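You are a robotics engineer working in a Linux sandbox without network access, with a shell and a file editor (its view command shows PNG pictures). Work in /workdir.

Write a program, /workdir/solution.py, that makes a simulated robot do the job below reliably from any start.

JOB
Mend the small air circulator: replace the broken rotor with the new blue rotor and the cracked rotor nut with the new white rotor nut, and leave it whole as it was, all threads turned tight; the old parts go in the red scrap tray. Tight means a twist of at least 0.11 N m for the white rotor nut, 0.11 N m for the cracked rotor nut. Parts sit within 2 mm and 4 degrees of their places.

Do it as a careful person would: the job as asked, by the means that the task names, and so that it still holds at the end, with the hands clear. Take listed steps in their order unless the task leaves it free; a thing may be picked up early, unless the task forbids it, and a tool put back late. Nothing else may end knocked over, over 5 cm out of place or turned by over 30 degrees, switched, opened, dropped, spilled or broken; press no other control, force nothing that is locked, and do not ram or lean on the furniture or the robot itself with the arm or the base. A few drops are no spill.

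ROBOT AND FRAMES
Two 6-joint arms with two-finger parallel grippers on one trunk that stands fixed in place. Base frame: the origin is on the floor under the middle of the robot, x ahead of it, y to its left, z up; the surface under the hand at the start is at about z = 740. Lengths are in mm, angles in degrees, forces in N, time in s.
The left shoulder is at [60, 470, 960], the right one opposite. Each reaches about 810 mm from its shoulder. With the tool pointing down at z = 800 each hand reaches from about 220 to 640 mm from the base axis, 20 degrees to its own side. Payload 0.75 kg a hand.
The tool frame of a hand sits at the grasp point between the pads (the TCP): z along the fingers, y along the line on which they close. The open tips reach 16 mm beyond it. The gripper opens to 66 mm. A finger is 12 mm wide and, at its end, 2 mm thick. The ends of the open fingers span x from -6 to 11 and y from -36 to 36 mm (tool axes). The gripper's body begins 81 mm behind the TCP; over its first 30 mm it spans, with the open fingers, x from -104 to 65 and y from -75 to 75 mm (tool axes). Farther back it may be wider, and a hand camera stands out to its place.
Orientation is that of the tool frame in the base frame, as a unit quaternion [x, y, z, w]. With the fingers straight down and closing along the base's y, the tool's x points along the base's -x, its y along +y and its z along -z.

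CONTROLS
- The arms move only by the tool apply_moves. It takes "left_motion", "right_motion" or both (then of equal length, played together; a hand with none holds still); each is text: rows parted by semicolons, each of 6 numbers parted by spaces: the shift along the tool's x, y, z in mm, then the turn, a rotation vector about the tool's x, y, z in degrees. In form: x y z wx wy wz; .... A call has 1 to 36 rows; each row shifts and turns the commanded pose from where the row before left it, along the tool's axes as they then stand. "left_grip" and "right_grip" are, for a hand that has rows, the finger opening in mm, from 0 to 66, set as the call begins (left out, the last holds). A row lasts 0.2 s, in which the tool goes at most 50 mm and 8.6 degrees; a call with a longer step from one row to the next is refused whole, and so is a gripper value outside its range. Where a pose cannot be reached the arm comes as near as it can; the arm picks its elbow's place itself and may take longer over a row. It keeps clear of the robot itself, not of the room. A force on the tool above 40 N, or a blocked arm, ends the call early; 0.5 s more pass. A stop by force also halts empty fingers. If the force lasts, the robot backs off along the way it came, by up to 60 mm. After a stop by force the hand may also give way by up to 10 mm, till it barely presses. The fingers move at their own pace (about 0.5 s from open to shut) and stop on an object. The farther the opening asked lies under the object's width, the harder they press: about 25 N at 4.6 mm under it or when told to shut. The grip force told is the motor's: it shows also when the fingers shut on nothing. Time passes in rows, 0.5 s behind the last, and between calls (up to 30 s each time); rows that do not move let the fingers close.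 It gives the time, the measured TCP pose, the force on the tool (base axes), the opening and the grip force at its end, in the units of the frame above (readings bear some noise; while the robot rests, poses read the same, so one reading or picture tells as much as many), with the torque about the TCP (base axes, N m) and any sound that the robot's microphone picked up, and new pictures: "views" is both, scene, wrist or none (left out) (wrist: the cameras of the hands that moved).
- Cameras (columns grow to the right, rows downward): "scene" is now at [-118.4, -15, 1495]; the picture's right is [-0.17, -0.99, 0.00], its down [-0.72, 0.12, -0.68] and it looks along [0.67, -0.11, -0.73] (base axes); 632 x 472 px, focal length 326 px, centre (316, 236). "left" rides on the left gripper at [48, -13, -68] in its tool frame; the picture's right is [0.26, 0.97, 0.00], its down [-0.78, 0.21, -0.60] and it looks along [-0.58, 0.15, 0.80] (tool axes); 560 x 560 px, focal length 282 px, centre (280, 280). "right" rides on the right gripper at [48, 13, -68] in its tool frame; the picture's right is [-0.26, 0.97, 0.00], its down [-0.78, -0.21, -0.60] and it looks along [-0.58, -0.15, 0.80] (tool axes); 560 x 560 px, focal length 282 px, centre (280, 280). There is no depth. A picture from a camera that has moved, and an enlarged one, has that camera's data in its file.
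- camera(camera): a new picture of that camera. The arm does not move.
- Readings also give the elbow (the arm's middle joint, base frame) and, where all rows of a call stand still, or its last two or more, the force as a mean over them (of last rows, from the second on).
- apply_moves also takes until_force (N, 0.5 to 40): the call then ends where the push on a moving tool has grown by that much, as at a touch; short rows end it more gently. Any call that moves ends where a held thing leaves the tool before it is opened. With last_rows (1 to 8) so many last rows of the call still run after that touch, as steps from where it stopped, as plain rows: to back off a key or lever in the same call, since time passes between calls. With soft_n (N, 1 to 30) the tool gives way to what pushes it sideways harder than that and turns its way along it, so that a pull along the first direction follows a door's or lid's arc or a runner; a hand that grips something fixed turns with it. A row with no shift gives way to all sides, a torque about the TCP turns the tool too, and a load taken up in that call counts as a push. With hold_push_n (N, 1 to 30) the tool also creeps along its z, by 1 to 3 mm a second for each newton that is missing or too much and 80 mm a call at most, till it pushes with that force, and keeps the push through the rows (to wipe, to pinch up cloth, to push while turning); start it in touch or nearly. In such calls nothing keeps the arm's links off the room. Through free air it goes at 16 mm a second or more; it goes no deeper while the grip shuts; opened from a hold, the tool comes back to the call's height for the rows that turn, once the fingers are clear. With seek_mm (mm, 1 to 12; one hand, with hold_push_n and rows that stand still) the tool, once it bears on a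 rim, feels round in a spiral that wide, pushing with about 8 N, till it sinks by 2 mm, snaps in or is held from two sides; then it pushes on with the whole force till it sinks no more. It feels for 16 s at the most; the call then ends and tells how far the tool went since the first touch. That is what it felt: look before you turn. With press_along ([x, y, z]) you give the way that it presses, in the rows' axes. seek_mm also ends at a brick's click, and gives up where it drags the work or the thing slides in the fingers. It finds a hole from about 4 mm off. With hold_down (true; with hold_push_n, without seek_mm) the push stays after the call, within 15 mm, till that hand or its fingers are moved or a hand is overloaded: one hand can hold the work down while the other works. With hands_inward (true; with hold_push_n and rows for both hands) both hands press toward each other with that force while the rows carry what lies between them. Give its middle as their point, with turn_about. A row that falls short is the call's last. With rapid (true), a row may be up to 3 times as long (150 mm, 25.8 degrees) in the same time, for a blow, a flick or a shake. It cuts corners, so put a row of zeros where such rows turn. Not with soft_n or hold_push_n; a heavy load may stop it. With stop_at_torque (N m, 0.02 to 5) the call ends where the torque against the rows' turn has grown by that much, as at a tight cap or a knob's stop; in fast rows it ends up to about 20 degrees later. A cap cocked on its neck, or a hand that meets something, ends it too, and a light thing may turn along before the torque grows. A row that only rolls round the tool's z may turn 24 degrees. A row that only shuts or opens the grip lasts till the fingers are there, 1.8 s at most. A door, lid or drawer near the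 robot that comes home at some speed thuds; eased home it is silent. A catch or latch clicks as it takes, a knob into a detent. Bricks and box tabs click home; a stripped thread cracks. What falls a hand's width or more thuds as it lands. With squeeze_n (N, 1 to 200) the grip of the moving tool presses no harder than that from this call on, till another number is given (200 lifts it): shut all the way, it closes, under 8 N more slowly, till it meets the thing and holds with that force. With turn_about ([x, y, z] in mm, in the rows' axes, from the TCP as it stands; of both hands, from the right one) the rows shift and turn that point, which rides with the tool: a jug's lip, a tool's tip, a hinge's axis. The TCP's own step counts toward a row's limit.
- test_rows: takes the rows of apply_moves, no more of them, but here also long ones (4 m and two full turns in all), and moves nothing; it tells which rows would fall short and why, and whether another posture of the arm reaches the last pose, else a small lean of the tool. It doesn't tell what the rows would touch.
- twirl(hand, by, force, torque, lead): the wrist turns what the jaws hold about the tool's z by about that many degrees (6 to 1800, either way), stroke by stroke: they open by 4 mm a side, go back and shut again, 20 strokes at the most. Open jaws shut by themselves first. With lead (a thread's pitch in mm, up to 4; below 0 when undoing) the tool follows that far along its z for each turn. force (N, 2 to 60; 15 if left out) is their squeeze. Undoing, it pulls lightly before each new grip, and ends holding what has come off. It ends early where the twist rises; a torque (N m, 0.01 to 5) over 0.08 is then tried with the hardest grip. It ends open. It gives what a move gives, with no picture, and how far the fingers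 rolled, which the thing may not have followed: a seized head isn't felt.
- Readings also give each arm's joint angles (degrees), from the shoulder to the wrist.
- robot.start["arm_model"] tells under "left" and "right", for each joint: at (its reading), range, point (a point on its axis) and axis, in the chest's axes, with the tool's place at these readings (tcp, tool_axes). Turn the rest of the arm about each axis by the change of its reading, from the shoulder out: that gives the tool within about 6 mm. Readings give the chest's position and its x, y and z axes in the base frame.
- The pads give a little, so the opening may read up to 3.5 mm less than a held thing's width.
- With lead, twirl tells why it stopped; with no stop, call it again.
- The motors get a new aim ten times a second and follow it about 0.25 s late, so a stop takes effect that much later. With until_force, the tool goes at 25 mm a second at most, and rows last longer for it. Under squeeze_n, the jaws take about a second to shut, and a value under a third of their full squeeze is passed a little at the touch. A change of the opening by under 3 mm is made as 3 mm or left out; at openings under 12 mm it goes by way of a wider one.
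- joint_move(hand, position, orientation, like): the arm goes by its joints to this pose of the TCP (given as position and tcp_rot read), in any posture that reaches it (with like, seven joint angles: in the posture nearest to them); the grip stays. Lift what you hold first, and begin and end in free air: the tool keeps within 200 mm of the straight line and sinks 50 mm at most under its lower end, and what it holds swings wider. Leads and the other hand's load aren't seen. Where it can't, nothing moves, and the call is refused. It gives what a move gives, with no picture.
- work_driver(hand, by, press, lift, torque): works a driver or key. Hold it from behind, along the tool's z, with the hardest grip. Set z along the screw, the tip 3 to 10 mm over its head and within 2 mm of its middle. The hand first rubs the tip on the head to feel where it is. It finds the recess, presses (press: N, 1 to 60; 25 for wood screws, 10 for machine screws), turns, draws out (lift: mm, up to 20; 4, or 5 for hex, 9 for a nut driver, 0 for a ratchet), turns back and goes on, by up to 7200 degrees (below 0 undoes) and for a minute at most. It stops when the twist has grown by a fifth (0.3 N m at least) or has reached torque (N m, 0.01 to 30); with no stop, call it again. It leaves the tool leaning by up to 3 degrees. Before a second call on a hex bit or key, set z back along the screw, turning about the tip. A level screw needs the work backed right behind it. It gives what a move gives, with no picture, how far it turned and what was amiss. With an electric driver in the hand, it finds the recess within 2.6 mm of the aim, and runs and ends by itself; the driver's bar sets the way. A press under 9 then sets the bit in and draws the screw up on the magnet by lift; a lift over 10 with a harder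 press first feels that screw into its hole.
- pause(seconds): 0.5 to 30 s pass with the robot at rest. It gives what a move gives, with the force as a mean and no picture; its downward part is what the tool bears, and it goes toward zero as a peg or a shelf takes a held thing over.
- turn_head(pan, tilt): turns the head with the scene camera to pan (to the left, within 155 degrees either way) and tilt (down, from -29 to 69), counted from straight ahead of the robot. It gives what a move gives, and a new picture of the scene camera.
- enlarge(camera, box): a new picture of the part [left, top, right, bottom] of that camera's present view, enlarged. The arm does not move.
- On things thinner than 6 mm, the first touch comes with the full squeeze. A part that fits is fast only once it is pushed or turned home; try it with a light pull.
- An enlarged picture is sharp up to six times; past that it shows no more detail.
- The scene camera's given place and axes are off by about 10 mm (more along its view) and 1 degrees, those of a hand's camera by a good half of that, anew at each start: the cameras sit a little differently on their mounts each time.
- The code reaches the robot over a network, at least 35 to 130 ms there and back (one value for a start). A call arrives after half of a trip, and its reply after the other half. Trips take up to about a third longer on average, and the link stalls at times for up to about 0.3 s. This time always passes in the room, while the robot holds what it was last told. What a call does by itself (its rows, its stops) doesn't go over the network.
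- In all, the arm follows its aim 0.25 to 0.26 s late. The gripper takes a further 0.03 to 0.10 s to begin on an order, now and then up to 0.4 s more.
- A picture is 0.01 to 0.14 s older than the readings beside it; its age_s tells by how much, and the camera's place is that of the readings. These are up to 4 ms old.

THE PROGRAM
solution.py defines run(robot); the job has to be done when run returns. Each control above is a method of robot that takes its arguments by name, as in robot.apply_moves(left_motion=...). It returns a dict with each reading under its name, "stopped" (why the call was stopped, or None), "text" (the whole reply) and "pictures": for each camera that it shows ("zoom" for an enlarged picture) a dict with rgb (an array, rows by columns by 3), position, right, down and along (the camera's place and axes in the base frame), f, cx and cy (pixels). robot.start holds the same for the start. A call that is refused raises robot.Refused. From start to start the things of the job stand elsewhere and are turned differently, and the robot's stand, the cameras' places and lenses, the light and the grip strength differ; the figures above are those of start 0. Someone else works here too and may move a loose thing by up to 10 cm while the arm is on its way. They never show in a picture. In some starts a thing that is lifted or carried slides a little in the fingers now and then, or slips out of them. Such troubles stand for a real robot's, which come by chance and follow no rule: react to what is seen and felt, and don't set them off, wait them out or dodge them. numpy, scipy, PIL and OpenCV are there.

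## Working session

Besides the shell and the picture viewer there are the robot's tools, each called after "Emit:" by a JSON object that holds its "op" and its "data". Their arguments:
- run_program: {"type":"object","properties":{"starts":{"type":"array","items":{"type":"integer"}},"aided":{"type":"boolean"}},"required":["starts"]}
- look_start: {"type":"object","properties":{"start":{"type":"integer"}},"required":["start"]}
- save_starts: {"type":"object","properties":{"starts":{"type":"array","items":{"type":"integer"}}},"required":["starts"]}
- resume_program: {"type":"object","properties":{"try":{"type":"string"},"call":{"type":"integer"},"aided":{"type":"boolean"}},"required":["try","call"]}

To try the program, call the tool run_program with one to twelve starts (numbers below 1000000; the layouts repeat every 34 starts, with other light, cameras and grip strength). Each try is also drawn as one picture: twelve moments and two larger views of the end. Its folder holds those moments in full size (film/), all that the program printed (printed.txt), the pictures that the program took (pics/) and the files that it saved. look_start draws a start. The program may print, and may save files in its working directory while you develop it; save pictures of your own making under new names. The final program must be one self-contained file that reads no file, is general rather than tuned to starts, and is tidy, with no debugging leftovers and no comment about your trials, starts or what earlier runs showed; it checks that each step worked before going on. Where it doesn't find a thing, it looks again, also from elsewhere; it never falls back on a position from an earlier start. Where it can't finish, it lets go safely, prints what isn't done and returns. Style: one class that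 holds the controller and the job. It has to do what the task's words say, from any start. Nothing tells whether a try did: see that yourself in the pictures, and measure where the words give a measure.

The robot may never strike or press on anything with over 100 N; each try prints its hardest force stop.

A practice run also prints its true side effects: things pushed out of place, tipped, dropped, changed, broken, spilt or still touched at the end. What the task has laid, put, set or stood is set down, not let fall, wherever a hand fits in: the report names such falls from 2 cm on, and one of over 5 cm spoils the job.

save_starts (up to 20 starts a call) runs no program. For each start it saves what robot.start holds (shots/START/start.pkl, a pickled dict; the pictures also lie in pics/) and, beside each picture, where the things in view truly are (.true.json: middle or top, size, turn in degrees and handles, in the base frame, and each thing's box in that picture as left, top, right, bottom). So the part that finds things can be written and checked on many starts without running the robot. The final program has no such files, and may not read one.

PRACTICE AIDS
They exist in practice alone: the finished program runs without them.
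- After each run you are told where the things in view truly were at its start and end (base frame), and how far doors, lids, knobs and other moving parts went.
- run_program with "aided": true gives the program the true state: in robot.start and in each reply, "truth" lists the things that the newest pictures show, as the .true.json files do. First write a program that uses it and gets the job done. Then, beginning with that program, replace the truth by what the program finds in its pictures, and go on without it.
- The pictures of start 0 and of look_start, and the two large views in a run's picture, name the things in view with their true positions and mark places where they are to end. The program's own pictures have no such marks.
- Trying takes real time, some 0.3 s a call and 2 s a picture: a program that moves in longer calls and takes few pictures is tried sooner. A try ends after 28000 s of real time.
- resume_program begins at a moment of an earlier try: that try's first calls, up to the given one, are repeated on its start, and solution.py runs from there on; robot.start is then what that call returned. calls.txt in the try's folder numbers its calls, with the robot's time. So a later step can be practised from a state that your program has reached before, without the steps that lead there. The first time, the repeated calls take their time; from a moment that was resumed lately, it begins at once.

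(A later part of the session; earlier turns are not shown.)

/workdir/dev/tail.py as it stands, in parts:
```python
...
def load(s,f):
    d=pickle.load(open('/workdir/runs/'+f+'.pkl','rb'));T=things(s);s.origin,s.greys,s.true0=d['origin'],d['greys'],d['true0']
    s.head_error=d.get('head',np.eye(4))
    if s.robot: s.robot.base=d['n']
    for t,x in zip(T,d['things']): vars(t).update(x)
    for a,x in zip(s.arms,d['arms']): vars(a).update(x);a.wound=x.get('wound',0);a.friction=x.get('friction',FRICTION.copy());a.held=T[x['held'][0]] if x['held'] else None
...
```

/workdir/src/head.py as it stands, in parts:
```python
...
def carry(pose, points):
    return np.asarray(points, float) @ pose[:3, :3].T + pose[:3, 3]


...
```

```bash
cd /workdir && cat src/parts.py; cat mk.sh sum.sh f.sh; cat dev/tail.py dev/res.py dev/y2.py dev/w3.py
```

```text
    # ------------------------------------------------------------------ the things

    @staticmethod
    def make_thing(name, outline, pitch, state="fixed", seat=None, level=0, turns=(0,), grain=1.0, **sizes):
        """A thing that can be found by its outline, searched in steps of its pitch and at these turns.

        A loose thing also has a radius, a height, and a tint (log of red and of blue over green, and of brightness)
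        on a patch of some radius. A part has the width and height of its grip, a seat in the fan,
        the height over that seat at which it enters it, and how far in it must be to have found its way.
        """
        return SimpleNamespace(name=name, outline=outline, pitch=pitch, state=state, seat=seat, level=level,
                               turns=turns, grain=grain, pose=frame(level * UP), proud=0, refuted=[],
                               seen=state != "missing", shaken=False, **sizes)

    def make_parts(self):
        make = self.make_thing
        nut = dict(pitch=2.5, seat=100 * UP, grain=3, radius=14, height=18, width=24.2, grip=5, entry=10, bite=1.8,
                   pinch=0, patch=12)
        rotor = dict(pitch=4, seat=72 * UP, turns=range(-36, 36, 6), radius=63, height=28, width=30.8, grip=18,
                     entry=38, bite=4, pinch=1.5, patch=40)
        self.fan = make("fan", self.fan_outline, 2, radius=101)
        self.rim = make("fan's rim", self.round_outline, 2, radius=101)
        self.lugs = make("lugs", self.lug_outline, 1.5)
        self.tray = make("scrap tray", tray_outline, 8, "missing", turns=range(-90, 90, 6), grain=2.5, radius=85,
                         height=8, patch=90, tint=(0.65, -0.09, -0.07))
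        self.pins = [make("guard pin", partial(silhouette, PIN, RED), 1.5, "fitted", lug + 93 * UP, grain=1.5,
                          radius=9, height=25, width=14.6, grip=16.5, entry=11, bite=7, pinch=1.5, latched=True,
                          patch=8, tint=(0.44, -0.63, 0.1))
                     for lug in LUGS]
        self.guard = make("guard", self.guard_outline, 3, "fitted", 94 * UP, turns=range(-90, 90, 3),
                          radius=101, height=42, width=40.7, grip=33, entry=7, bite=4.2, pinch=1.5,
                          patch=24, tint=(-0.36, 0, 0))
        self.old_nut = make("cracked rotor nut", lambda eye: self.nut_outline(self.old_nut, RED, eye), state="fitted",
                            tint=(0.35, -0.32, -0.17), **nut)
        self.new_nut = make("white rotor nut", lambda eye: self.nut_outline(self.new_nut, WHITE, eye), state="missing",
                            tint=(0.02, -0.05, 0.41), **nut)
        self.old_rotor = make("broken rotor", partial(rotor_outline, YELLOW), state="fitted", tint=(0.12, -0.46, 0.2), **rotor)
        self.new_rotor = make("blue rotor", partial(rotor_outline, BLUE), state="missing", tint=(-0.37, 0.27, 0.15), **rotor)
        self.parts = [*self.pins, self.guard, self.old_nut, self.old_rotor, self.new_nut, self.new_rotor]
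        self.follow_fan()

    def fan_outline(self, eye):
        if self.guard.state != "fitted":
            return np.vstack([rim_outline(100, 2.9, 102), ring(100 * UP, 74.9, DARK, 60)])
        rows = rim_outline(104.2, 3.35)
        for pin, lug in zip(self.pins, LUGS):
            if pin.state == "fitted":
                head = far_side(ring(lug + 115.9 * UP, 8.5, ORANGE, 40), eye)
                rows = np.vstack([rows[norm((rows[:, :3] - lug)[:, :2], axis=1) > 13], head])
        return rows

    def round_outline(self, eye):
        """What the fan shows at any turn."""
        if self.guard.state != "fitted":
            return np.vstack([ring(100 * UP, 82, WHITE, 120), ring(100 * UP, 74.9, DARK, 60)])
        return np.vstack([ring(104.2 * UP, 82, WHITE, 120), far_side(ring(134.2 * UP, 20.9, TEAL, 48), eye)])

    def lug_outline(self, eye):
        rows = self.fan_outline(eye)
        return rows[norm(rows[:, :2], axis=1) > 83]

    def guard_outline(self, eye):
        """The hub and the pins; in the hand also the rim, which is hard to tell from the pale table."""
        held = self.guard.state == "held"
        rows = [far_side(ring(40.2 * UP, 20.9, TEAL, 60), eye)]
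        rim = rim_outline(10.2, 3.35)
        for pin, lug in zip(self.pins, LUGS):
            if pin.state == "fitted":
                foot = lug - 0.8 * held * UP
                rows.append(placed(frame(foot), silhouette(PIN[3:], RED, eye - foot)))
                rim = rim[norm((rim[:, :3] - lug)[:, :2], axis=1) > 13]
        return np.vstack(rows + [rim] * held)

    @staticmethod
    def nut_outline(nut, colour, eye):
        """In the hand's shade a nut's own colour doesn't stand out."""
        return silhouette(NUT, ANY if nut.state == "held" else colour, eye)

    def seat_of(self, part):
        return carry(self.fan.pose, part.seat)

    def host_of(self, part):
        """What to look at for a part's seat: off the shaft, the fan's turn matters too."""
        return self.fan if part in self.pins else self.rim

    def follow_fan(self):
        for part in self.parts:
            if part.state == "fitted":
                part.pose, part.level = self.fan.pose @ frame(part.seat + part.proud * UP), part.seat[2] + part.proud

    def locate(self, view, thing, span):
        """Measure a standing thing within span of where it is believed to be. Tells whether it is there."""
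        body = self.fan if thing is self.rim else thing
        pose = upright(np.r_[body.pose[:2, 3], body.level], turn_of(body.pose))
        pose = self.scan(view, thing, pose, span, thing.turns)[1]
        relative = inv(view.pose) @ pose
        distance = norm(carry(relative, thing.outline(inv(relative)[:3, 3])[:, :3]), axis=1).mean()
        doubt = 8 if thing.shaken else 1 if view.camera == "right" else 3
        turn = 4 if len(thing.turns) > 1 else 1.5 if thing is self.fan else 0.01
        result = self.match(view, relative, thing.outline, [4, 4, 0.8 * doubt, 0.3 * doubt, 0.3 * doubt, turn],
                            max(4, 1.5 * thing.pitch * view.focal / distance), grain=thing.grain)
        found = result.hits >= 15 and result.share > 0.55 and result.odds < 25
        if found:
            body.pose = view.pose @ result.pose
        if body is self.fan:
            self.follow_fan()
        return found

    def sight(self, arm, thing, span=10):
        """Take a picture from the hand and locate the thing in it."""
        view = self.look(arm, thing.pose[:3, 3] + 10 * UP if thing.radius < 20 else None)
        if arm.held:
            relative = inv(self.lens(arm, arm.fit)) @ arm.held.in_hand
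            self.hide(view, carry(relative, arm.held.outline(inv(relative)[:3, 3])[:, :3]))
        return self.locate(view, thing, span)

    def confirm(self, arm, thing, span=14):
        if not self.sight(arm, thing, span):
            raise Setback("the %s isn't seen where it should be" % thing.name)

    def survey(self):
        """Measure the fan from above its middle: its place by the rim, then its turn by the lugs."""
        arm, fan = self.right, self.fan
        self.park(self.left)
        for _ in range(4):
            heading = turn_of(fan.pose)
            pose = aim(fan.pose[:3, 3] + 8 * along(heading), heading)
            self.travel(arm, self.raised(arm, pose, 175 if self.guard.state == "fitted" else 158), grip=66)
            view = self.look(arm)
            if self.locate(view, self.rim, 60):
                score, fan.pose = self.scan(view, self.lugs, fan.pose, 0, np.arange(-60, 110) - heading)
                if score > (0.35 if abs(turn_of(fan.pose) - heading) < 4 else 0.7) and self.locate(view, fan, 2):
                    return
        raise Setback("the fan isn't seen where it should be")

    def measure_hold(self, arm):
        """Measure how the held part sits in the fingers. Tells whether it was seen."""
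        part = arm.held
        view = self.look(arm, carry(self.tool(arm), self.pinch(part)) if part.radius < 20 else None)
        pinch = inv(part.in_hand) @ frame(self.pinch(part))
        jacobian = slopes(lambda x: step_of(pinch @ nudge(x) @ inv(pinch)), np.zeros(6))[1]
        spread = jacobian @ np.diag(np.square([2, 0.5, 2, 0.7, 3, 3 if part.radius > 20 else 1])) @ jacobian.T
        relative = inv(self.lens(arm, arm.fit)) @ part.in_hand
        starts = [(2, 0), (5, 0), (10, 0)] + [(4, turn) for turn in (-3, 3) if part is self.guard]
        result = max((self.match(view, relative, part.outline, spread * reach / 2, reach * view.focal / 110,
                                 np.eye(6)[5] * turn, part.grain) for reach, turn in starts),
                     key=lambda result: result.hits - result.odds)
        seen = result.hits >= 15 and result.share > 0.6
        if seen:
            part.in_hand = self.lens(arm, arm.fit) @ result.pose
        return seen

    def lose(self, arm):
        """The held part is gone from the fingers: expect it straight below."""
        part, arm.held = arm.held, None
        pose = self.tool(arm) @ part.in_hand
        part.state = "fitted" if norm(self.seat_of(part)[:2] - pose[:2, 3]) < 8 else "missing"
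        part.pose, part.shaken = upright(pose[:3, 3] * [1, 1, 0], turn_of(pose)), True
        part.proud = THREAD_LENGTH * (part in (self.old_nut, self.new_nut))
        self.follow_fan()
        raise Setback("the %s slipped out of the fingers" % part.name)

    def search(self, thing):
        """Look for a missing thing with the head and from a hand where it last was; then from the hands all over."""
        places = [thing.pose[:3, 3] * [1, 1, 0]] if thing.seen else []
        if len(thing.refuted) > 1:
            places += [np.array([20.0, y, 0]) for y in (-380, -130, 100, 330)]
        views = []
        for place in places:
            for arm in sorted(self.arms, key=lambda arm: norm(place - self.mount(arm)[:3, 3])):
                if arm.views and not arm.held:
                    self.park(self.other(arm))
                    self.travel(arm, self.outlook(arm, place, 0, 0, 220), grip=66)
                    views.append(self.look(arm))
                    break
        for arm in self.arms:
            self.park(arm)
        score, place, view = max((self.likeliest(view, thing) for view in views + [self.overview()]),
                                 key=lambda find: find[0])
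        if score < 0.15:
            thing.refuted.append(self.fan.pose[:2, 3])
            raise Setback("the %s isn't seen" % thing.name)
        thing.state, thing.level, thing.seen = "loose", self.floor(place), True
        guess = upright(np.r_[place, thing.level], turn_of(thing.pose))
        score, pose = self.scan(view, thing, guess, thing.patch, thing.turns)
        thing.pose = pose if score > 0.3 else guess

    def likeliest(self, view, thing):
        """The best score for the thing's tint in the view, with its place and the view."""
        for x, y, radius, top in self.bulk(thing):
            hull = np.vstack([ring([x, y, 0], 0.8 * radius, ANY), ring([x, y, top], radius + 2, ANY)])
            self.hide(view, carry(inv(view.pose), hull[:, :3]))
        score, places = self.tint_map(view, thing, -30 * along(90), 560)
        places = places[..., :2]
        on_board = ((BOARD[0] + 12 < places) & (places < BOARD[1] - 12)).all(-1)
        near = thing.seen & (norm(places - thing.pose[:2, 3], axis=-1) < 130)
        score *= (np.abs(places[..., 0]) < 220) * (0.2 + 0.4 * near + 0.4 * (on_board | (thing is self.guard)))
        for place in thing.refuted[1:]:
            score *= norm(places - place, axis=-1) > 15
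        best = np.unravel_index(score.argmax(), score.shape)
        return score[best] / (1 if thing.seen else 0.6), places[best], view

    def floor(self, place):
        """The height of the tray's floor at this place, or the board's, or that of the table beside it."""
        if self.tray.seen and self.beside_tray(place) < 0:
            return TRAY_FLOOR
        return 0 if (BOARD[0] < place[:2]).all() and (place[:2] < BOARD[1]).all() else GUARD_REST[2]

    def beside_tray(self, place):
        """How far a place lies outside the tray's rim."""
        return (np.abs(carry(inv(self.tray.pose), np.r_[place[:2], 0])[:2]) - TRAY).max()

    # ------------------------------------------------------------------ planning

    @staticmethod
    def pinch(part):
        """The point between the pads that lies on the held part's axis."""
        return np.array([part.pinch, 0, 11.0])

    def grip_pose(self, part, place, heading, lean, roll=0):
        """The tool's pose for holding the part upright with its foot at the place."""
        height = part.grip + 8 * np.sin(np.radians(lean)) + 5 * np.cos(np.radians(lean))
        return aim(place + height * UP, heading, lean) @ upright(0, -roll) @ frame(-self.pinch(part))

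    @staticmethod
    def carry_pose(part, target, heading):
        """The tool's pose that stands the held part at the target; without a heading, turned like it, too."""
        tool = inv(part.in_hand)
        if heading is None:
            return target @ tool
        return upright(target[:3, 3], heading + 90 - bearing(tool[:3, 1])) @ tool

    def bulk(self, but):
        """Upright cylinders round all that stands about, but for one part."""
        rows = [np.c_[carry(self.fan.pose, FAN_BULK[:, :3] * [1, 1, 0])[:, :2], FAN_BULK[:, 2:]],
                [[x, y, 16, 12] for x, y, _ in HOLDERS]]
        rows += [[[*part.pose[:2, 3], part.radius, part.level + part.height]] for part in self.parts
                 if part is not but and (part.state == "loose" or part.state == "fitted" == self.guard.state)]
        return np.vstack(rows)

    def clearance(self, arm, part, pose):
        """How far the open hand keeps from the tray's rim and from all else at this pose."""
        fingers = mirrored(FINGER_CORNERS + [0, part.width / 2 + 7, 0])
        points = carry(pose, np.vstack([fingers, mirrored(BODY_CORNERS), carry(arm.lens, CAMERA_CORNERS)]))
        bulk = self.bulk(part)
        beside = norm(points[:, None, :2] - bulk[:, :2], axis=2) - bulk[:, 2]
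        return min(points[len(fingers):, 2].min() - 27, np.maximum(beside - 2, points[:, 2:] - bulk[:, 3]).min())

    def heading_for(self, arm, part, place, lean):
        """The most fitting heading at which the arm can hold the part at this place and above it, or None."""
        best = self.azimuth(arm, place)
        if part is self.guard:
            headings = [turn_of(self.fan.pose) if place[2] > 50 else 0 if part.state != "loose" else turn_of(part.pose)]
        elif part in self.pins and place[2] > 50:
            headings = np.linspace(turn_of(self.fan.pose), best, 5)
        else:
            headings = best + np.array(sorted(range(-120, 121, 15), key=abs))
        poses = [self.grip_pose(part, place, heading, lean) for heading in headings]
        rooms = [10 if place[2] > 50 else min(self.clearance(arm, part, pose), 10) for pose in poses]
        for k in sorted(range(len(poses)), key=lambda k: 0.4 * k - rooms[k]):
            if rooms[k] > 3 and all(self.joints_for(arm, shifted(poses[k], lift * UP), 10) is not None
                                    for lift in (part.entry + 20, 0)):
                return headings[k]
        return None

    def plan(self, arm, part, places, leans=range(0, 51, 5)):
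        """The least lean at which the arm can hold the part at all these places, with a heading for each."""
        for lean in leans:
            headings = [self.heading_for(arm, part, place, lean) for place in places]
            if None not in headings:
                return SimpleNamespace(lean=lean, headings=headings)
        return None

    def free_spot(self, part, arms):
        """A free spot on the board that these arms reach, with the fingers as upright as may be."""
        bulk = self.bulk(part)
        spots = [np.array([x, y, 0.0]) for x in range(-160, -50, 10) for y in range(-100, 300, 10)]
        spots.sort(key=lambda spot: max(norm(spot - self.mount(arm)[:3, 3]) for arm in arms))
        for margin, leans in ((20, (0, 10)), (20, (20,)), (10, (0, 10, 20, 30, 40))):
            for spot in spots:
                room = min((norm(bulk[:, :2] - spot[:2], axis=1) - bulk[:, 2]).min(), self.beside_tray(spot))
                if room > part.radius + margin and all(
                        self.plan(arm, part, [spot], [part.lean] if arm.held is part else leans) for arm in arms):
                    return spot
        raise Setback("there is no room to set the %s down" % part.name)
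#!/bin/bash
# mk.sh experiment : build a development solution.py
cd /workdir; cat src/head.py src/motion.py src/vision.py src/parts.py $(ls src/job.py 2>/dev/null) dev/tail.py dev/res.py dev/$1.py > solution.py; python3 -m py_compile solution.py
#!/bin/bash
# sum.sh batch : one line per trouble
for d in /workdir/runs/$1_*; do echo "=== ${d##*/} $(grep '^##' $d/out.txt | tail -1) $(grep '^== dump' $d/out.txt | tail -1 | cut -d' ' -f3-)"; awk '/^##/{k=$2} /^While|STOP|GAVE|Error|LOSE|NOLOC|NOHOLD|thud|crack[^e]/{print "  ["k"]",$0}' $d/out.txt | sed 's/  */ /g; s/\[ /[/g' | cut -c1-${2:-150} | head -${3:-14}; done
#!/bin/bash
# f.sh run from to [width]
echo "=== $1"; sed 's/lag \[[^]]*\]//; s/  */ /g; s/\[ /[/g; s/\(\.[0-9]\)[0-9]\{5,\}/\1/g' /workdir/runs/$1/out.txt | awk "/^## $2 /{p=1} /^## $3 /{p=0} p" | cut -c1-${4:-170}

import pickle, sys, time, traceback, os
np.set_printoptions(precision=1,suppress=True,linewidth=200)
class Logged:
    def __init__(self, robot):
        self._r=robot; self.start=robot.start; self.Refused=robot.Refused
        self.log=[('start',{},self._strip(robot.start),None)]; self.tag=None; self.base=0
    def _strip(self,r):
        d=dict(r)
        if d.get('pictures'): d['pictures']={c:{k:v for k,v in p.items() if k!='rgb'} for c,p in d['pictures'].items()}
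        return d
    def n(self): return self.base+len(self.log)-1
    def __getattr__(self,n):
        f=getattr(self._r,n)
        def g(**k):
            r=f(**k); self.log.append((n,k,self._strip(r),self.tag))
            if r.get('stopped'): print('  STOP',self.n(),n,r['stopped'][:110])
            snd=[l for l in r.get('text','').split('\n') if 'sound' in l.lower() or 'heard' in l.lower()]
            if snd: print('  SOUND',self.n(),r.get('heard'))
            return r
        return g
    def save(self): pickle.dump(self.log,open('log.pkl','wb'))
def things(s): return [s.fan,s.tray,*s.parts]
def dump(s,name='state'):
    T=things(s)
    d=dict(head=s.head_error,origin=s.origin,greys=s.greys,true0=s.true0,n=s.robot.n(),arms=[{k:v for k,v in vars(a).items() if k!='held'}|{'held':[i for i,t in enumerate(T) if t is a.held]} for a in s.arms],
           things=[{k:v for k,v in vars(t).items() if k in('pose','state','level','proud','refuted','in_hand','lean','latched','seen','shaken','width')} for t in T])
    pickle.dump(d,open(name+'.pkl','wb'));print('== dump',name,'call',s.robot.n(),'t',s.now['t'])
def load(s,f):
    d=pickle.load(open('/workdir/runs/'+f+'.pkl','rb'));T=things(s);s.origin,s.greys,s.true0=d['origin'],d['greys'],d['true0']
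    s.head_error=d.get('head',np.eye(4))
    if s.robot: s.robot.base=d['n']
    for t,x in zip(T,d['things']): vars(t).update(x)
    for a,x in zip(s.arms,d['arms']): vars(a).update(x);a.wound=x.get('wound',0);a.friction=x.get('friction',FRICTION.copy());a.held=T[x['held'][0]] if x['held'] else None
TN={'guard':'front guard',"fan's rim":'small fan body','fan':'small fan body','scrap tray':'red scrap tray'}
def truth(s,name,near=None):
    L=[(np.r_[t['centre'][:2],t['foot_top_z'][0]]-s.true0,t['yaw'],t['tilt']) for t in s.robot.log[-1][2].get('truth',[]) if t['name']==TN.get(name,name) and 'centre' in t]
    if near is not None: L=sorted(L,key=lambda x:norm(x[0]-near))[:1]
    return ' '.join('%s y%d t%d'%(p.round().astype(int).tolist(),y+90,t) for p,y,t in L)
def tr(s,*names):
    s.call('camera',camera='scene');return ' | '.join(n+' '+truth(s,n) for n in names)
def ps(P): return '%s y%.1f t%.1f'%(P[:3,3],turn_of(P),np.degrees(np.arccos(min(1,P[2,2]))))
def st(s,a,p=np.zeros(3)):
    return '%d pt %s lag %s F %s Mz %.2f gap %.1f'%(s.robot.n(),carry(s.tool(a),p),a.command-s.aim_for(a,a.q),np.array(s.now[a.name+'_wrist_force']),s.now[a.name+'_ft_torque'][2],a.gap)
def spy(s,verbose=True):
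    last={};M=Mender
    def match(view,relative,shape,*a,**k):
        r=M.match(s,view,relative,shape,*a,**k);last.update(r=r,view=view,shape=shape,rs=last.get('rs',[])[-3:]+[r]);return r
    def show():
        r=last['r'];return 'h%d s%.2f o%.0f'%(r.hits,r.share,r.odds)
    def save(tag):
        v,r=last['view'],last['r'];im=np.clip(v.image*s.greys[v.camera],0,255)[...,::-1].astype(np.uint8).copy()
        for u in s.project(v,carry(r.pose,last['shape'](inv(r.pose)[:3,3])[:,:3])):
            if abs(u).max()<2000: cv2.circle(im,(int(u[0]),int(u[1])),1,(0,255,0) if s.shown(v,u) else (0,0,255),-1)
        cv2.imwrite('o_%03d_%s.jpg'%(s.robot.n(),tag.replace(' ','_')),im)
        raw=np.clip(v.image*s.greys[v.camera],0,255)[...,::-1].round().astype(np.uint8)
        pickle.dump(dict(view={k:x for k,x in vars(v).items() if k not in('image','hidden')},png=cv2.imencode('.png',raw)[1],hid=cv2.imencode('.png',v.hidden)[1],grey=s.greys[v.camera],tag=tag,pose=r.pose,before=last.get('before')),open('o_%03d.pkl'%s.robot.n(),'wb'))
    def locate(view,thing,span):
        last['before']=dict(pose=thing.pose,level=thing.level,span=span,states=[p.state for p in s.parts])
        ok=M.locate(s,view,thing,span)
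        save(thing.name)
        print('  ',s.robot.n(),'loc' if ok else 'NOLOC',thing.name,show(),ps(view.pose@last['r'].pose),'T',truth(s,thing.name,(s.fan if thing is s.rim else thing).pose[:3,3]));return ok
    def measure_hold(arm):
        p=arm.held;b=p.in_hand;last['before']=dict(in_hand=b,lens=s.lens(arm,arm.fit),states=[p.state for p in s.parts]);ok=M.measure_hold(s,arm);save('held '+p.name)
        print('  ',s.robot.n(),'hold' if ok else 'NOHOLD',p.name,show(),'d',step_of(p.in_hand@inv(b))[3:],p.in_hand[:3,3]-b[:3,3],ps(s.tool(arm)@p.in_hand),'T',truth(s,p.name,(s.tool(arm)@p.in_hand)[:3,3]));return ok
    def sight_scene(arm,view,share):
        last['before']=None;ok=M.sight_scene(s,arm,view,share);save('cal');print('%s%d/%.2f'%('' if ok else 'NO',last['r'].hits,last['r'].share),end=' ');return ok
    def search(t):
        M.search(s,t);print('   search',t.name,ps(t.pose),'T',truth(s,t.name))
    def plan(arm,part,places,leans=range(0,51,5)):
        return M.plan(s,arm,part,places,leans)
    def approach(arm,part,heading,lean,roll=0):
        print('  ',s.robot.n(),'approach',arm.name,part.name,'hd %.0f lean %d roll %d'%(heading,lean,roll));M.approach(s,arm,part,heading,lean,roll)
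    def shut_on(arm,part):
        try: M.shut_on(s,arm,part)
        finally:
            if part.state!='fitted' or 'nut' not in part.name or VERBOSE: print('   shut',st(s,arm,s.pinch(part)))
    def creep(arm,point,goal,push=0):
        r=M.creep(s,arm,point,goal,push)
        if sys._getframe(1).f_code.co_name=='lower': lows.append('%.1f/%.1f'%(carry(s.tool(arm),point)[2],s.now[arm.name+'_wrist_force'][2]))
        elif sys._getframe(1).f_code.co_name!='settle': print('  ',s.robot.n(),'creep',goal,push,'err',carry(s.tool(arm),point)-goal,'Fz',s.now[arm.name+'_wrist_force'][2])
        else: errs.append(carry(s.tool(arm),point)-goal)
        return r
    errs=[];lows=[]
    def lower(arm,point,level,force,way=UP):
        lows.clear();a=carry(s.tool(arm),point);r=M.lower(s,arm,point,level,force,way)
        print('  ',s.robot.n(),'lower',a,'to %.1f/%d:'%(level,force),*lows,carry(s.tool(arm),point)[:2]);return r
    def settle(arm,point,goal,slack=.6,tries=10):
        errs.clear();e0=carry(s.tool(arm),point)-goal;r=M.settle(s,arm,point,goal,slack,tries)
        if slack<.6: print('   settle',e0,len(errs),*errs[-2:],'fr',(arm.friction*100).astype(int))
        return r
    def twist(nut,end,push=0,pace=21):
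        start=-s.right.q[5];r=M.twist(s,nut,end,push,pace)
        if s.right.gap<30 and abs(end-start)<12 and s.now['right_ft_torque'][2]<np.median(s.twists+[.08])+.1: print('%.2f'%s.now['right_ft_torque'][2],end=' ')
        elif s.right.gap<30 or nut is s.guard: print('   tw',s.robot.n(),'%.0f'%(end-start),'p%.1f'%nut.proud,carry(s.tool(s.right),s.pinch(nut))-nut.pose[:3,3],'Mz',s.now['right_ft_torque'][2],'j6 %.2f'%((s.right.command-s.right.q)[5]),tr(s,nut.name,'fan') if VERBOSE and 'white' in nut.name else '')
        return r
    def let_go(part):
        M.let_go(s,part)
        if part in s.pins: print('   letgo',st(s,s.right,s.pinch(part)),tr(s,'fan','guard','guard pin'))
    def tint_map(view,t,centre,span):
        r=M.tint_map(s,view,t,centre,span)
        if span<200: print('   tint',t.name,'%.2f'%r[0].max(),r[1].reshape(-1,3)[r[0].argmax()],'T',truth(s,t.name))
        return r
    def lose(arm):
        print('   LOSE',arm.held.name,ps(s.tool(arm)@arm.held.in_hand));M.lose(s,arm)
    for f in (tint_map,let_go,lose,match,locate,measure_hold,sight_scene,search,approach,shut_on,creep,twist,settle,lower): setattr(s,f.__name__,f)
VERBOSE=False
def go(s,first=0,last=99):
    for k,(name,step) in list(enumerate(s.steps()))[first:last]:
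        print('##',k,name)
        def noisy():
            try: step()
            except Setback as e:
                print('  SETBACK',s.robot.n(),[(p.name,p.state,ps(p.pose),truth(s,p.name)) for p in s.parts if p.state=='missing' or p.name in str(e) and 'slipped' in str(e)]);raise
        if not s.attempt(name,noisy): print('GAVE UP');return
        dump(s,'s%02d'%(k+1))
    for a in s.arms: s.park(a)
def run(robot):
    r=Logged(robot); out=sys.stdout; sys.stdout=open('out.txt','w',buffering=1); t0=time.time()
    try:
        s=Mender(r);spy(s);s.true0=np.array([[*t['centre'][:2],749] for t in s.now.get('truth',[]) if t['name']=='small fan body']+[[0,0,749]])[0]
        main(s)
    except Exception: traceback.print_exc(file=sys.stdout)
    finally: print('real time',round(time.time()-t0),'cpu',round(time.process_time()));r.save(); sys.stdout.close(); sys.stdout=out
import glob
def resume(s):
    """find the dump that matches this moment"""
    if s.now['t']<1: return 0
    L=[]
    for f in sorted(glob.glob('/workdir/runs/*/s[01]*.pkl'))[::-1]:
        d=pickle.load(open(f,'rb'));L.append((abs(d['arms'][1]['q']-s.right.q).max()+abs(d['arms'][0]['q']-s.left.q).max(),len(L),f))
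    e,_,f=min(L);print('resumed',f[14:],e)
    if e>2: raise Exception('no dump')
    load(s,f[14:-4]);return int(f[-6:-4])
def main(s):
    go(s,resume(s),LAST)
LAST=99;VERBOSE=False
def main(s):
    s.park(s.left);s.park(s.right);s.find_fan();s.calibrate(s.right,RIGHT_OUTLOOKS);print()
    S=s.steps()
    for k in (1,2,3,10,11,12):
        print('##',k,S[k][0])
        if not s.attempt(*S[k]): print('GAVE UP');return
        s.park(s.right) if k in (3,10) else None
        print('  TRUE',tr(s,'fan','guard','guard pin'))
        dump(s,'s%02d'%(k+1))
    s.park(s.right)
```

```bash
cd /workdir && ./f.sh 062_start1 1 2 220 | head -120
```

```text
=== 062_start1
## 1 taking off the guard
 61 approach right guard pin hd 0 lean 0 roll 0
 65 loc fan h35 s1.00 o0 [0.2 -0. -0.2] y0.1 t0.0 T [0, 0, 0] y0 t0
 66 loc guard pin h38 s1.00 o0 [0.1 -91.9 93.4] y0.1 t0.1 T [0, -92, 93] y0 t0
 76 lower [1. -90.7 115. ] to 106.0/8: 112.8/0.9 111.2/0.6 109.0/1.8 108.7/3.3 108.8/4.9 108.7/6.5 108.7/10.2 [1.4 -90.6]
 SOUND 77 pop
 shut 77 pt [1.3 -91. 108.6] F [-0.6 -0.4 8.9] Mz -0.06 gap 15.0
 77 lower [1.3 -91. 108.6] to 110.2/3: [1.3 -91. ]
 letgo 79 pt [1.7 -91.9 109. ] F [-0.3 -0.9 0.6] Mz 0.00 gap 28.8 fan [0, 0, 0] y0 t0 | guard [0, 1, 94] y0 t0 | guard pin [0, 92, 93] y0 t0 [0, -92, 94] y4 t0
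 81 approach right guard hd 47 lean 0 roll -13
 85 loc fan's rim h98 s0.97 o0 [0.3 0.9 0. ] y0.1 t0.1 T [0, 0, 0] y0 t0
 86 loc guard h83 s0.95 o1 [-0.1 0.6 94.4] y0.1 t0.3 T [0, 1, 94] y0 t0
 shut 93 pt [-0.7 0.3 132.8] F [3. 4.4 1.7] Mz -0.03 gap 40.0
 tw 94 27 p0.0 [1.9 -2.1 38.6] Mz -0.6 j6 -1.15 
 100 loc fan's rim h100 s0.95 o1 [2.3 -0.9 -0. ] y13.6 t0.2 T [2, -1, 0] y24 t0
 100 loc fan h84 s0.92 o0 [2.4 -1.1 -0.1] y24.4 t0.2 T [2, -1, 0] y24 t0
 100 approach right guard pin hd 24 lean 0 roll 0
 104 loc fan h53 s0.96 o1 [2.2 -0.2 0.2] y24.5 t0.2 T [2, -1, 0] y24 t0
 105 loc guard pin h40 s1.00 o0 [-35.7 82.9 93.1] y24.5 t0.0 T [-36, 82, 93] y24 t0
 113 lower [-35.7 83.4 113.3] to 106.0/8: 111.5/1.9 109.0/5.0 108.9/6.4 108.9/10.7 [-36.3 83. ]
 shut 114 pt [-35.9 82.5 108.6] F [-1.2 -0.8 6.2] Mz 0.03 gap 15.0
 115 creep [-36.3 83. 112.9] 0 err [0.3 -0.6 -4.3] Fz -0.3
 115 lower [-36. 82.4 108.6] to 110.4/3: [-36. 82.4]
 letgo 117 pt [-37.9 83.1 109.5] F [0.9 1.8 1. ] Mz -0.04 gap 29.0 fan [2, -1, 0] y25 t0 | guard [2, -2, 94] y25 t0 | guard pin [-36, 82, 93] y25 t0 [40, -85, 94] y26 t0
 119 approach right guard pin hd 25 lean 0 roll 0
 123 loc fan h48 s0.92 o1 [1.9 -1.9 -0.3] y24.3 t0.3 T [2, -1, 0] y25 t0
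 124 loc guard pin h40 s1.00 o0 [-36.3 82.5 93.1] y24.3 t0.0 T [-36, 82, 93] y25 t0
 136 lower [-36.4 82.7 114.2] to 106.0/12: 113.9/2.2 109.7/1.6 108.9/6.5 108.8/11.3 108.9/14.2 [-36.3 81.8]
 SOUND 137 pop
 shut 137 pt [-36.8 82.6 108.5] F [1.7 1.2 11. ] Mz -0.05 gap 15.0
 137 lower [-36.8 82.6 108.5] to 110.4/3: [-36.8 82.6]
 SOUND 139 snap
 letgo 139 pt [-39.2 84.8 108.9] F [3.4 4.7 0.3] Mz 0.02 gap 29.0 fan [2, -2, 0] y24 t0 | guard [3, -2, 94] y24 t0 | guard pin [-35, 82, 93] y34 t0 [40, -86, 94] y22 t0
 141 approach right guard pin hd 24 lean 0 roll 0
 145 loc fan h56 s0.97 o1 [2.9 -2. -0.2] y23.9 t0.2 T [2, -2, 0] y24 t0
 146 loc guard pin h40 s1.00 o0 [-34.7 82.5 93.1] y23.9 t0.0 T [-35, 82, 93] y34 t0
 160 lower [-34.6 82. 113.5] to 106.0/10: 113.5/0.4 110.6/0.1 109.1/1.3 108.9/4.6 108.8/5.3 108.8/7.1 108.7/11.9 [-35.6 82.2]
 shut 161 pt [-35.4 81.9 108.8] F [-5.3 -7.8 10.4] Mz 0.02 gap 14.8
 162 creep [-35.6 82.2 112.7] 0 err [0. -0.3 -4. ] Fz -3.2
 163 creep [-35.6 82.2 112.7] -2 err [-0.7 -0.7 -3.8] Fz -5.8
 164 creep [-35.6 82.2 112.7] -4 err [-0.1 -1. -3.1] Fz -6.0
 164 lower [-35.8 81.1 109.5] to 110.2/3: [-35.8 81.1]
 letgo 166 pt [-42. 85.7 109.9] F [-2. -0.3 -2.2] Mz 0.07 gap 28.5 fan [1, -2, 0] y26 t0 | guard [1, -2, 94] y26 t0 | guard pin [-39, 80, 94] y36 t0
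 168 approach right guard pin hd 24 lean 0 roll 0
 172 NOLOC fan h12 s0.23 o0 [8.3 -9.4 0.1] y24.3 t0.0 T [4, -4, -7] y24 t9
 SETBACK 172 []
While taking off the guard: the fan isn't seen where it should be.
 178 loc fan's rim h125 s0.86 o1 [0.9 3.4 -0.6] y23.9 t0.6 T 
 181 loc fan's rim h101 s0.97 o0 [0.6 5.1 0. ] y23.9 t0.2 T [0, 5, 0] y24 t0
 181 loc fan h98 s1.00 o1 [0.7 4.8 0.1] y24.0 t0.3 T [0, 5, 0] y24 t0
 181 approach right guard pin hd 24 lean 0 roll 0
 185 loc fan h54 s1.00 o0 [0.1 5. 0.1] y24.2 t0.0 T [0, 5, 0] y24 t0
 186 loc guard pin h38 s1.00 o0 [-37.4 89. 93. ] y24.2 t0.0 T [-38, 89, 93] y35 t0
 202 lower [-36.4 89.4 119.7] to 106.0/8: 116.2/1.4 115.4/-0.1 114.3/1.4 113.1/1.8 109.0/1.3 109.0/2.5 108.9/8.5 109.0/7.2 108.9/10.3 [-37. 88.9]
 shut 203 pt [-37.4 89.5 108.5] F [-3. -3.1 9.4] Mz 0.01 gap 14.8
 204 creep [-37. 88.9 112.9] 0 err [-1.5 0. -4.3] Fz -5.2
 204 lower [-38.4 88.9 108.6] to 110.4/3: [-38.4 88.9]
 letgo 206 pt [-41. 89.8 109.2] F [-3.4 -3.5 -0.8] Mz -0.03 gap 28.8 fan [-1, 4, 0] y25 t0 | guard [0, 4, 94] y25 t0 | guard pin [-39, 88, 93] y35 t0
 208 approach right guard pin hd 24 lean 0 roll 0
 212 loc fan h51 s0.94 o1 [-0.5 3.7 -0.2] y24.5 t0.2 T [-1, 4, 0] y25 t0
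 213 loc guard pin h38 s1.00 o0 [-38.8 87.9 93.1] y24.5 t0.0 T [-39, 88, 93] y35 t0
 226 lower [-39.4 86.8 112.9] to 106.0/12: 109.2/1.2 108.9/0.9 108.7/6.9 108.7/8.9 108.8/8.5 108.7/12.4 108.7/16.6 [-39.4 87.1]
 shut 227 pt [-39.3 87.2 108.9] F [-2.5 -2.5 17.8] Mz -0.06 gap 14.8
 228 creep [-39.4 87.1 112.7] 0 err [-1.4 -0.3 -3.9] Fz 0.2
 228 lower [-40.8 86.7 108.8] to 110.2/3: [-40.8 86.7]
 letgo 230 pt [-46.4 90.9 109.5] F [-3. -1.1 -3.1] Mz -0.02 gap 28.5 fan [-2, 3, 0] y26 t0 | guard [-3, 3, 94] y27 t0 | guard pin [-43, 85, 93] y36 t0
 232 approach right guard pin hd 25 lean 0 roll 0
 236 NOLOC fan h11 s0.21 o1 [5.4 -2.3 0.2] y25.4 t0.0 T [0, 3, -8] y25 t10
 SETBACK 236 []
While taking off the guard: the fan isn't seen where it should be.
 242 loc fan's rim h131 s0.90 o0 [-4.3 10.7 -0.5] y24.5 t0.4 T 
 245 loc fan's rim h96 s0.94 o0 [-4. 12.2 0.2] y24.5 t0.2 T [-4, 12, 0] y25 t0
 245 loc fan h80 s0.95 o2 [-4. 11.8 0.3] y25.5 t0.3 T [-4, 12, 0] y25 t0
 245 approach right guard pin hd 26 lean 0 roll 0
 249 loc fan h50 s0.94 o0 [-4.3 12.4 0.2] y25.7 t0.1 T [-4, 12, 0] y25 t0
 250 loc guard pin h40 s1.00 o0 [-43.9 95.2 93.2] y25.7 t0.0 T [-44, 95, 93] y37 t0
 263 lower [-44. 95.4 110.6] to 106.0/8: 110.6/0.7 108.9/8.3 109.0/3.1 109.0/8.0 109.0/6.3 109.0/13.1 [-43.5 96.3]
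 SOUND 264 pop
 shut 264 pt [-43.2 95.2 108.5] F [2. 2.2 12.6] Mz -0.04 gap 14.8
 264 lower [-43.2 95.2 108.5] to 110.5/3: [-43.2 95.2]
 SOUND 266 snap
 letgo 266 pt [-46.8 100.1 109.2] F [4.4 9. 2.4] Mz 0.05 gap 28.5 fan [-4, 12, 0] y25 t0 | guard [-4, 12, 94] y26 t0 | guard pin [-44, 95, 93] y37 t0
 268 approach right guard pin hd 26 lean 0 roll 0
 272 loc fan h53 s1.00 o0 [-3.8 12. -0.3] y25.5 t0.1 T [-4, 12, 0] y25 t0
 273 loc guard pin h39 s1.00 o0 [-43.7 95.2 93.1] y25.5 t0.0 T [-44, 95, 93] y37 t0
 284 lower [-42.7 96.4 117.6] to 106.0/12: 113.5/-0.3 111.0/-0.9 109.5/0.0 109.4/0.0 108.9/3.5 108.8/8.0 108.7/9.4 108.6/12.9 [-41.7 97. ]
 SOUND 285 pop
 shut 285 pt [-41.3 96.5 108.5] F [2.4 3.1 16.1] Mz -0.04 gap 14.8
 285 lower [-41.3 96.5 108.5] to 110.1/3: [-41.3 96.5]
 SOUND 287 snap
 letgo 287 pt [-41.5 98.8 109.1] F [3.1 4.6 1.6] Mz 0.00 gap 28.8 fan [-5, 12, 0] y25 t0 | guard [-4, 11, 94] y25 t0 | guard pin [-44, 95, 93] y36 t0
 289 approach right guard pin hd 25 lean 0 roll 0
 293 loc fan h47 s0.89 o1 [-4.9 11.7 0.1] y24.9 t0.2 T [-5, 12, 0] y25 t0
 294 loc guard pin h40 s1.00 o0 [-43.5 95.5 93. ] y24.9 t0.0 T [-44, 95, 93] y36 t0
 307 lower [-42.2 97.6 113.6] to 106.0/10: 111.3/-0.6 109.0/0.1 108.5/1.8 108.5/2.1 108.5/5.4 108.4/9.7 [-41.5 98.4]
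 shut 308 pt [-41.1 97.6 108.2] F [-0.9 -2.3 11.7] Mz 0.01 gap 14.5
 SOUND 309 pop
 309 creep [-41.5 98.4 112.4] 0 err [0.7 -1.1 -2. ] Fz -2.8
 309 lower [-40.9 97.3 110.4] to 109.9/3: [-40.9 97.3]
 letgo 311 pt [-40.4 99.3 114.6] F [-2.1 -1.8 -0.2] Mz -0.05 gap 28.5 fan [-5, 12, 0] y25 t0 | guard [-5, 12, 94] y25 t0 | guard pin [-44, 95, 94] y37 t0
 313 approach right guard hd 25 lean 0 roll 0
 317 loc fan's rim h98 s0.97 o0 [-4.5 12.5 -0.2] y24.9 t0.1 T [-5, 12, 0] y25 t0
 318 loc guard h136 s0.98 o1 [-4.8 12.4 94.1] y24.8 t0.2 T [-5, 12, 94] y25 t0
 shut 322 pt [-3.2 13.4 135.3] F [0.8 0.7 0.7] Mz 0.06 gap 40.5
 323 creep [-4.8 12.5 99.1] 0 err [-0.5 0.1 -3.7] Fz -2.0
 324 creep [-4.8 12.5 99.1] -2 err [-0.6 -0.7 -2.9] Fz -3.5
 325 creep [-4.8 12.5 99.1] -4 err [0.6 0.2 0.1] Fz -3.2
 330 hold guard h98 s0.72 o0 d [-0. -0.3 0.1] [0. 0.3 0.3] [-18.4 -420.5 19.7] y-0.3 t0.4 T [-18, -421, 19] y0 t0
== dump s02 call 333 t 448.2
```

```bash
cd /workdir && ls runs/062_start1 | head -80 | tr '\n' ' '; cat mont.py; python3 mont.py 3 0.8 runs/062_start1/o_065_fan.jpg runs/062_start1/o_066_guard_pin.jpg runs/062_start1/o_104_fan.jpg runs/062_start1/o_105_guard_pin.jpg runs/062_start1/o_172_fan.jpg runs/062_start1/o_236_fan.jpg
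```

```text
calls.txt film film.png log.pkl o_009.pkl o_009_cal.jpg o_012.pkl o_012_cal.jpg o_016.pkl o_016_cal.jpg o_019.pkl o_019_cal.jpg o_023.pkl o_023_cal.jpg o_026.pkl o_026_cal.jpg o_030.pkl o_030_cal.jpg o_035.pkl o_035_cal.jpg o_041.pkl o_041_cal.jpg o_047.pkl o_047_cal.jpg o_050.pkl o_050_cal.jpg o_053.pkl o_053_cal.jpg o_056.pkl o_056_cal.jpg o_065.pkl o_065_fan.jpg o_066.pkl o_066_guard_pin.jpg o_085.pkl o_085_fan's_rim.jpg o_086.pkl o_086_guard.jpg o_100.pkl o_100_fan's_rim.jpg o_100_fan.jpg o_104.pkl o_104_fan.jpg o_105.pkl o_105_guard_pin.jpg o_123.pkl o_123_fan.jpg o_124.pkl o_124_guard_pin.jpg o_145.pkl o_145_fan.jpg o_146.pkl o_146_guard_pin.jpg o_172.pkl o_172_fan.jpg o_178.pkl o_178_fan's_rim.jpg o_181.pkl o_181_fan's_rim.jpg o_181_fan.jpg o_185.pkl o_185_fan.jpg o_186.pkl o_186_guard_pin.jpg o_212.pkl o_212_fan.jpg o_213.pkl o_213_guard_pin.jpg o_236.pkl o_236_fan.jpg o_242.pkl o_242_fan's_rim.jpg o_245.pkl o_245_fan's_rim.jpg o_245_fan.jpg o_249.pkl o_249_fan.jpg o_250.pkl o_250_guard_pin.jpg o_272.pkl import sys
from PIL import Image, ImageDraw
def mont(out,files,cols=2,scale=1):
    ims=[Image.open(f).convert('RGB') for f in files]
    ims=[i.resize((int(i.width*scale),int(i.height*scale)),Image.LANCZOS) for i in ims]
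    w=max(i.width for i in ims);h=max(i.height for i in ims)
    W=Image.new('RGB',(w*cols,h*((len(ims)+cols-1)//cols)))
    for k,i in enumerate(ims):
        ImageDraw.Draw(i).text((3,3),files[k].replace('runs/','').replace('/pics',''),fill=(0,255,0))
        W.paste(i,(w*(k%cols),h*(k//cols)))
    W.save(out)
if __name__=='__main__':
    mont('/workdir/pics/m.png',sys.argv[3:],int(sys.argv[1]),float(sys.argv[2]))
```

View /workdir/pics/m.png

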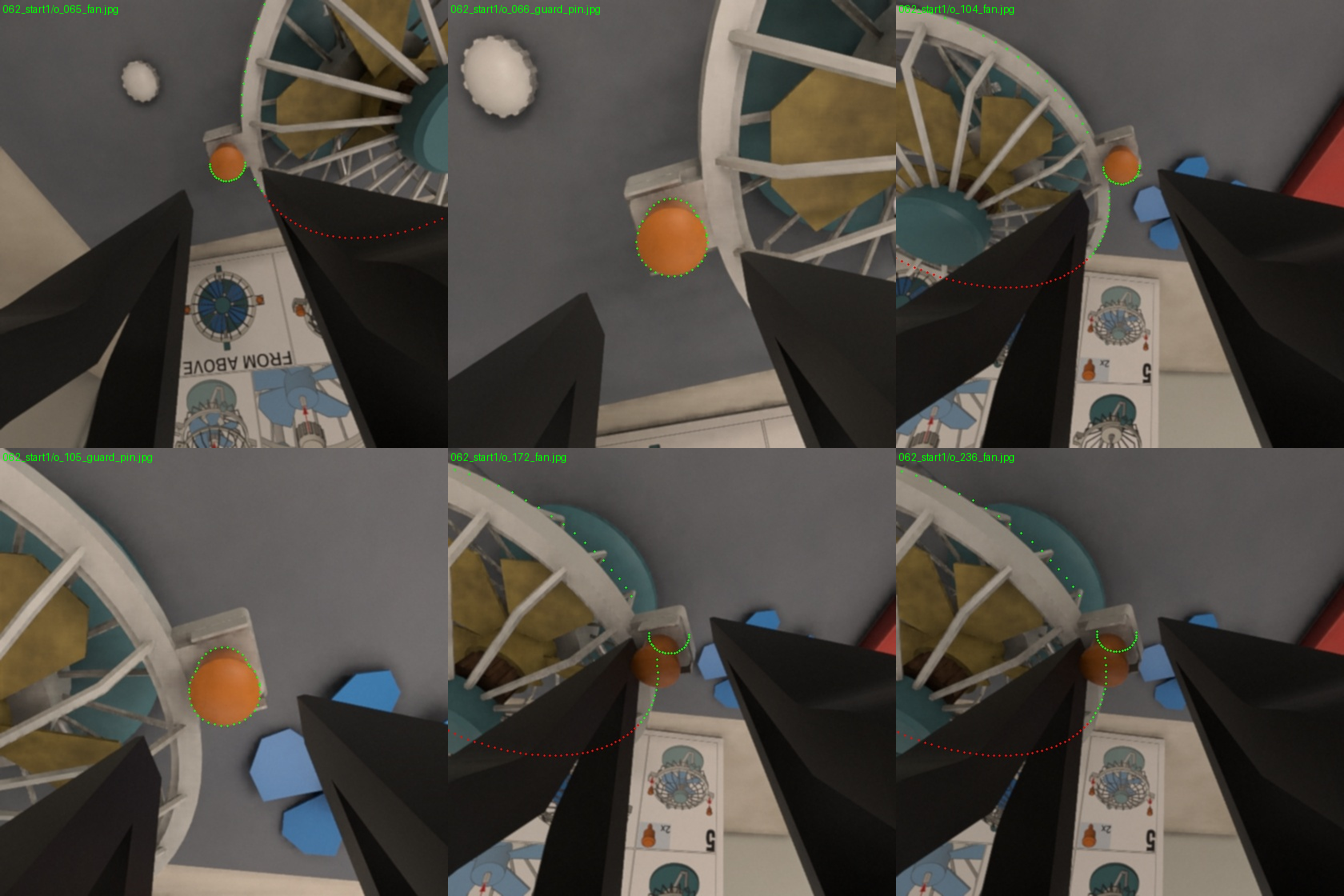

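```bash
cd /workdir && ls runs/062_start1/pics | head -40 | tr '\n' ' '; python3 - <<'E'
import pickle,cv2,numpy as np
exec(open('src/head.py').read().split('class Setback')[0])
out=[]
for n,z in (('181',106),('100',106)):
    d=pickle.load(open('runs/062_start1/o_%s.pkl'%n,'rb'));im=cv2.imdecode(d['png'],1);v=d['view']
    x,y=np.meshgrid(np.arange(-110,110,.33),np.arange(110,-110,-.33))
    P=carry(d['pose'],np.dstack([x,y,0*x+z]));u=P[...,:2]/P[...,2:]*v['focal']+v['centre']-.5
    out.append(cv2.remap(im,u.astype(np.float32),None,cv2.INTER_CUBIC))
cv2.imwrite('pics/m.png',np.hstack(out))
E
```

```text
000_left.json 000_left.png 000_right.json 000_right.png 000_scene.json 000_scene.png 006_scene.json 006_scene.png 007_zoom.json 007_zoom.png 011_right.json 011_right.png 015_right.json 015_right.png 020_right.json 020_right.png 024_zoom.json 024_zoom.png 029_zoom.json 029_zoom.png 033_zoom.json 033_zoom.png 038_zoom.json 038_zoom.png 044_zoom.json 044_zoom.png 052_zoom.json 052_zoom.png 061_left.json 061_left.png 064_left.json 064_left.png 068_left.json 068_left.png 071_zoom.json 071_zoom.png 075_zoom.json 075_zoom.png 076_zoom.json 076_zoom.png 
```

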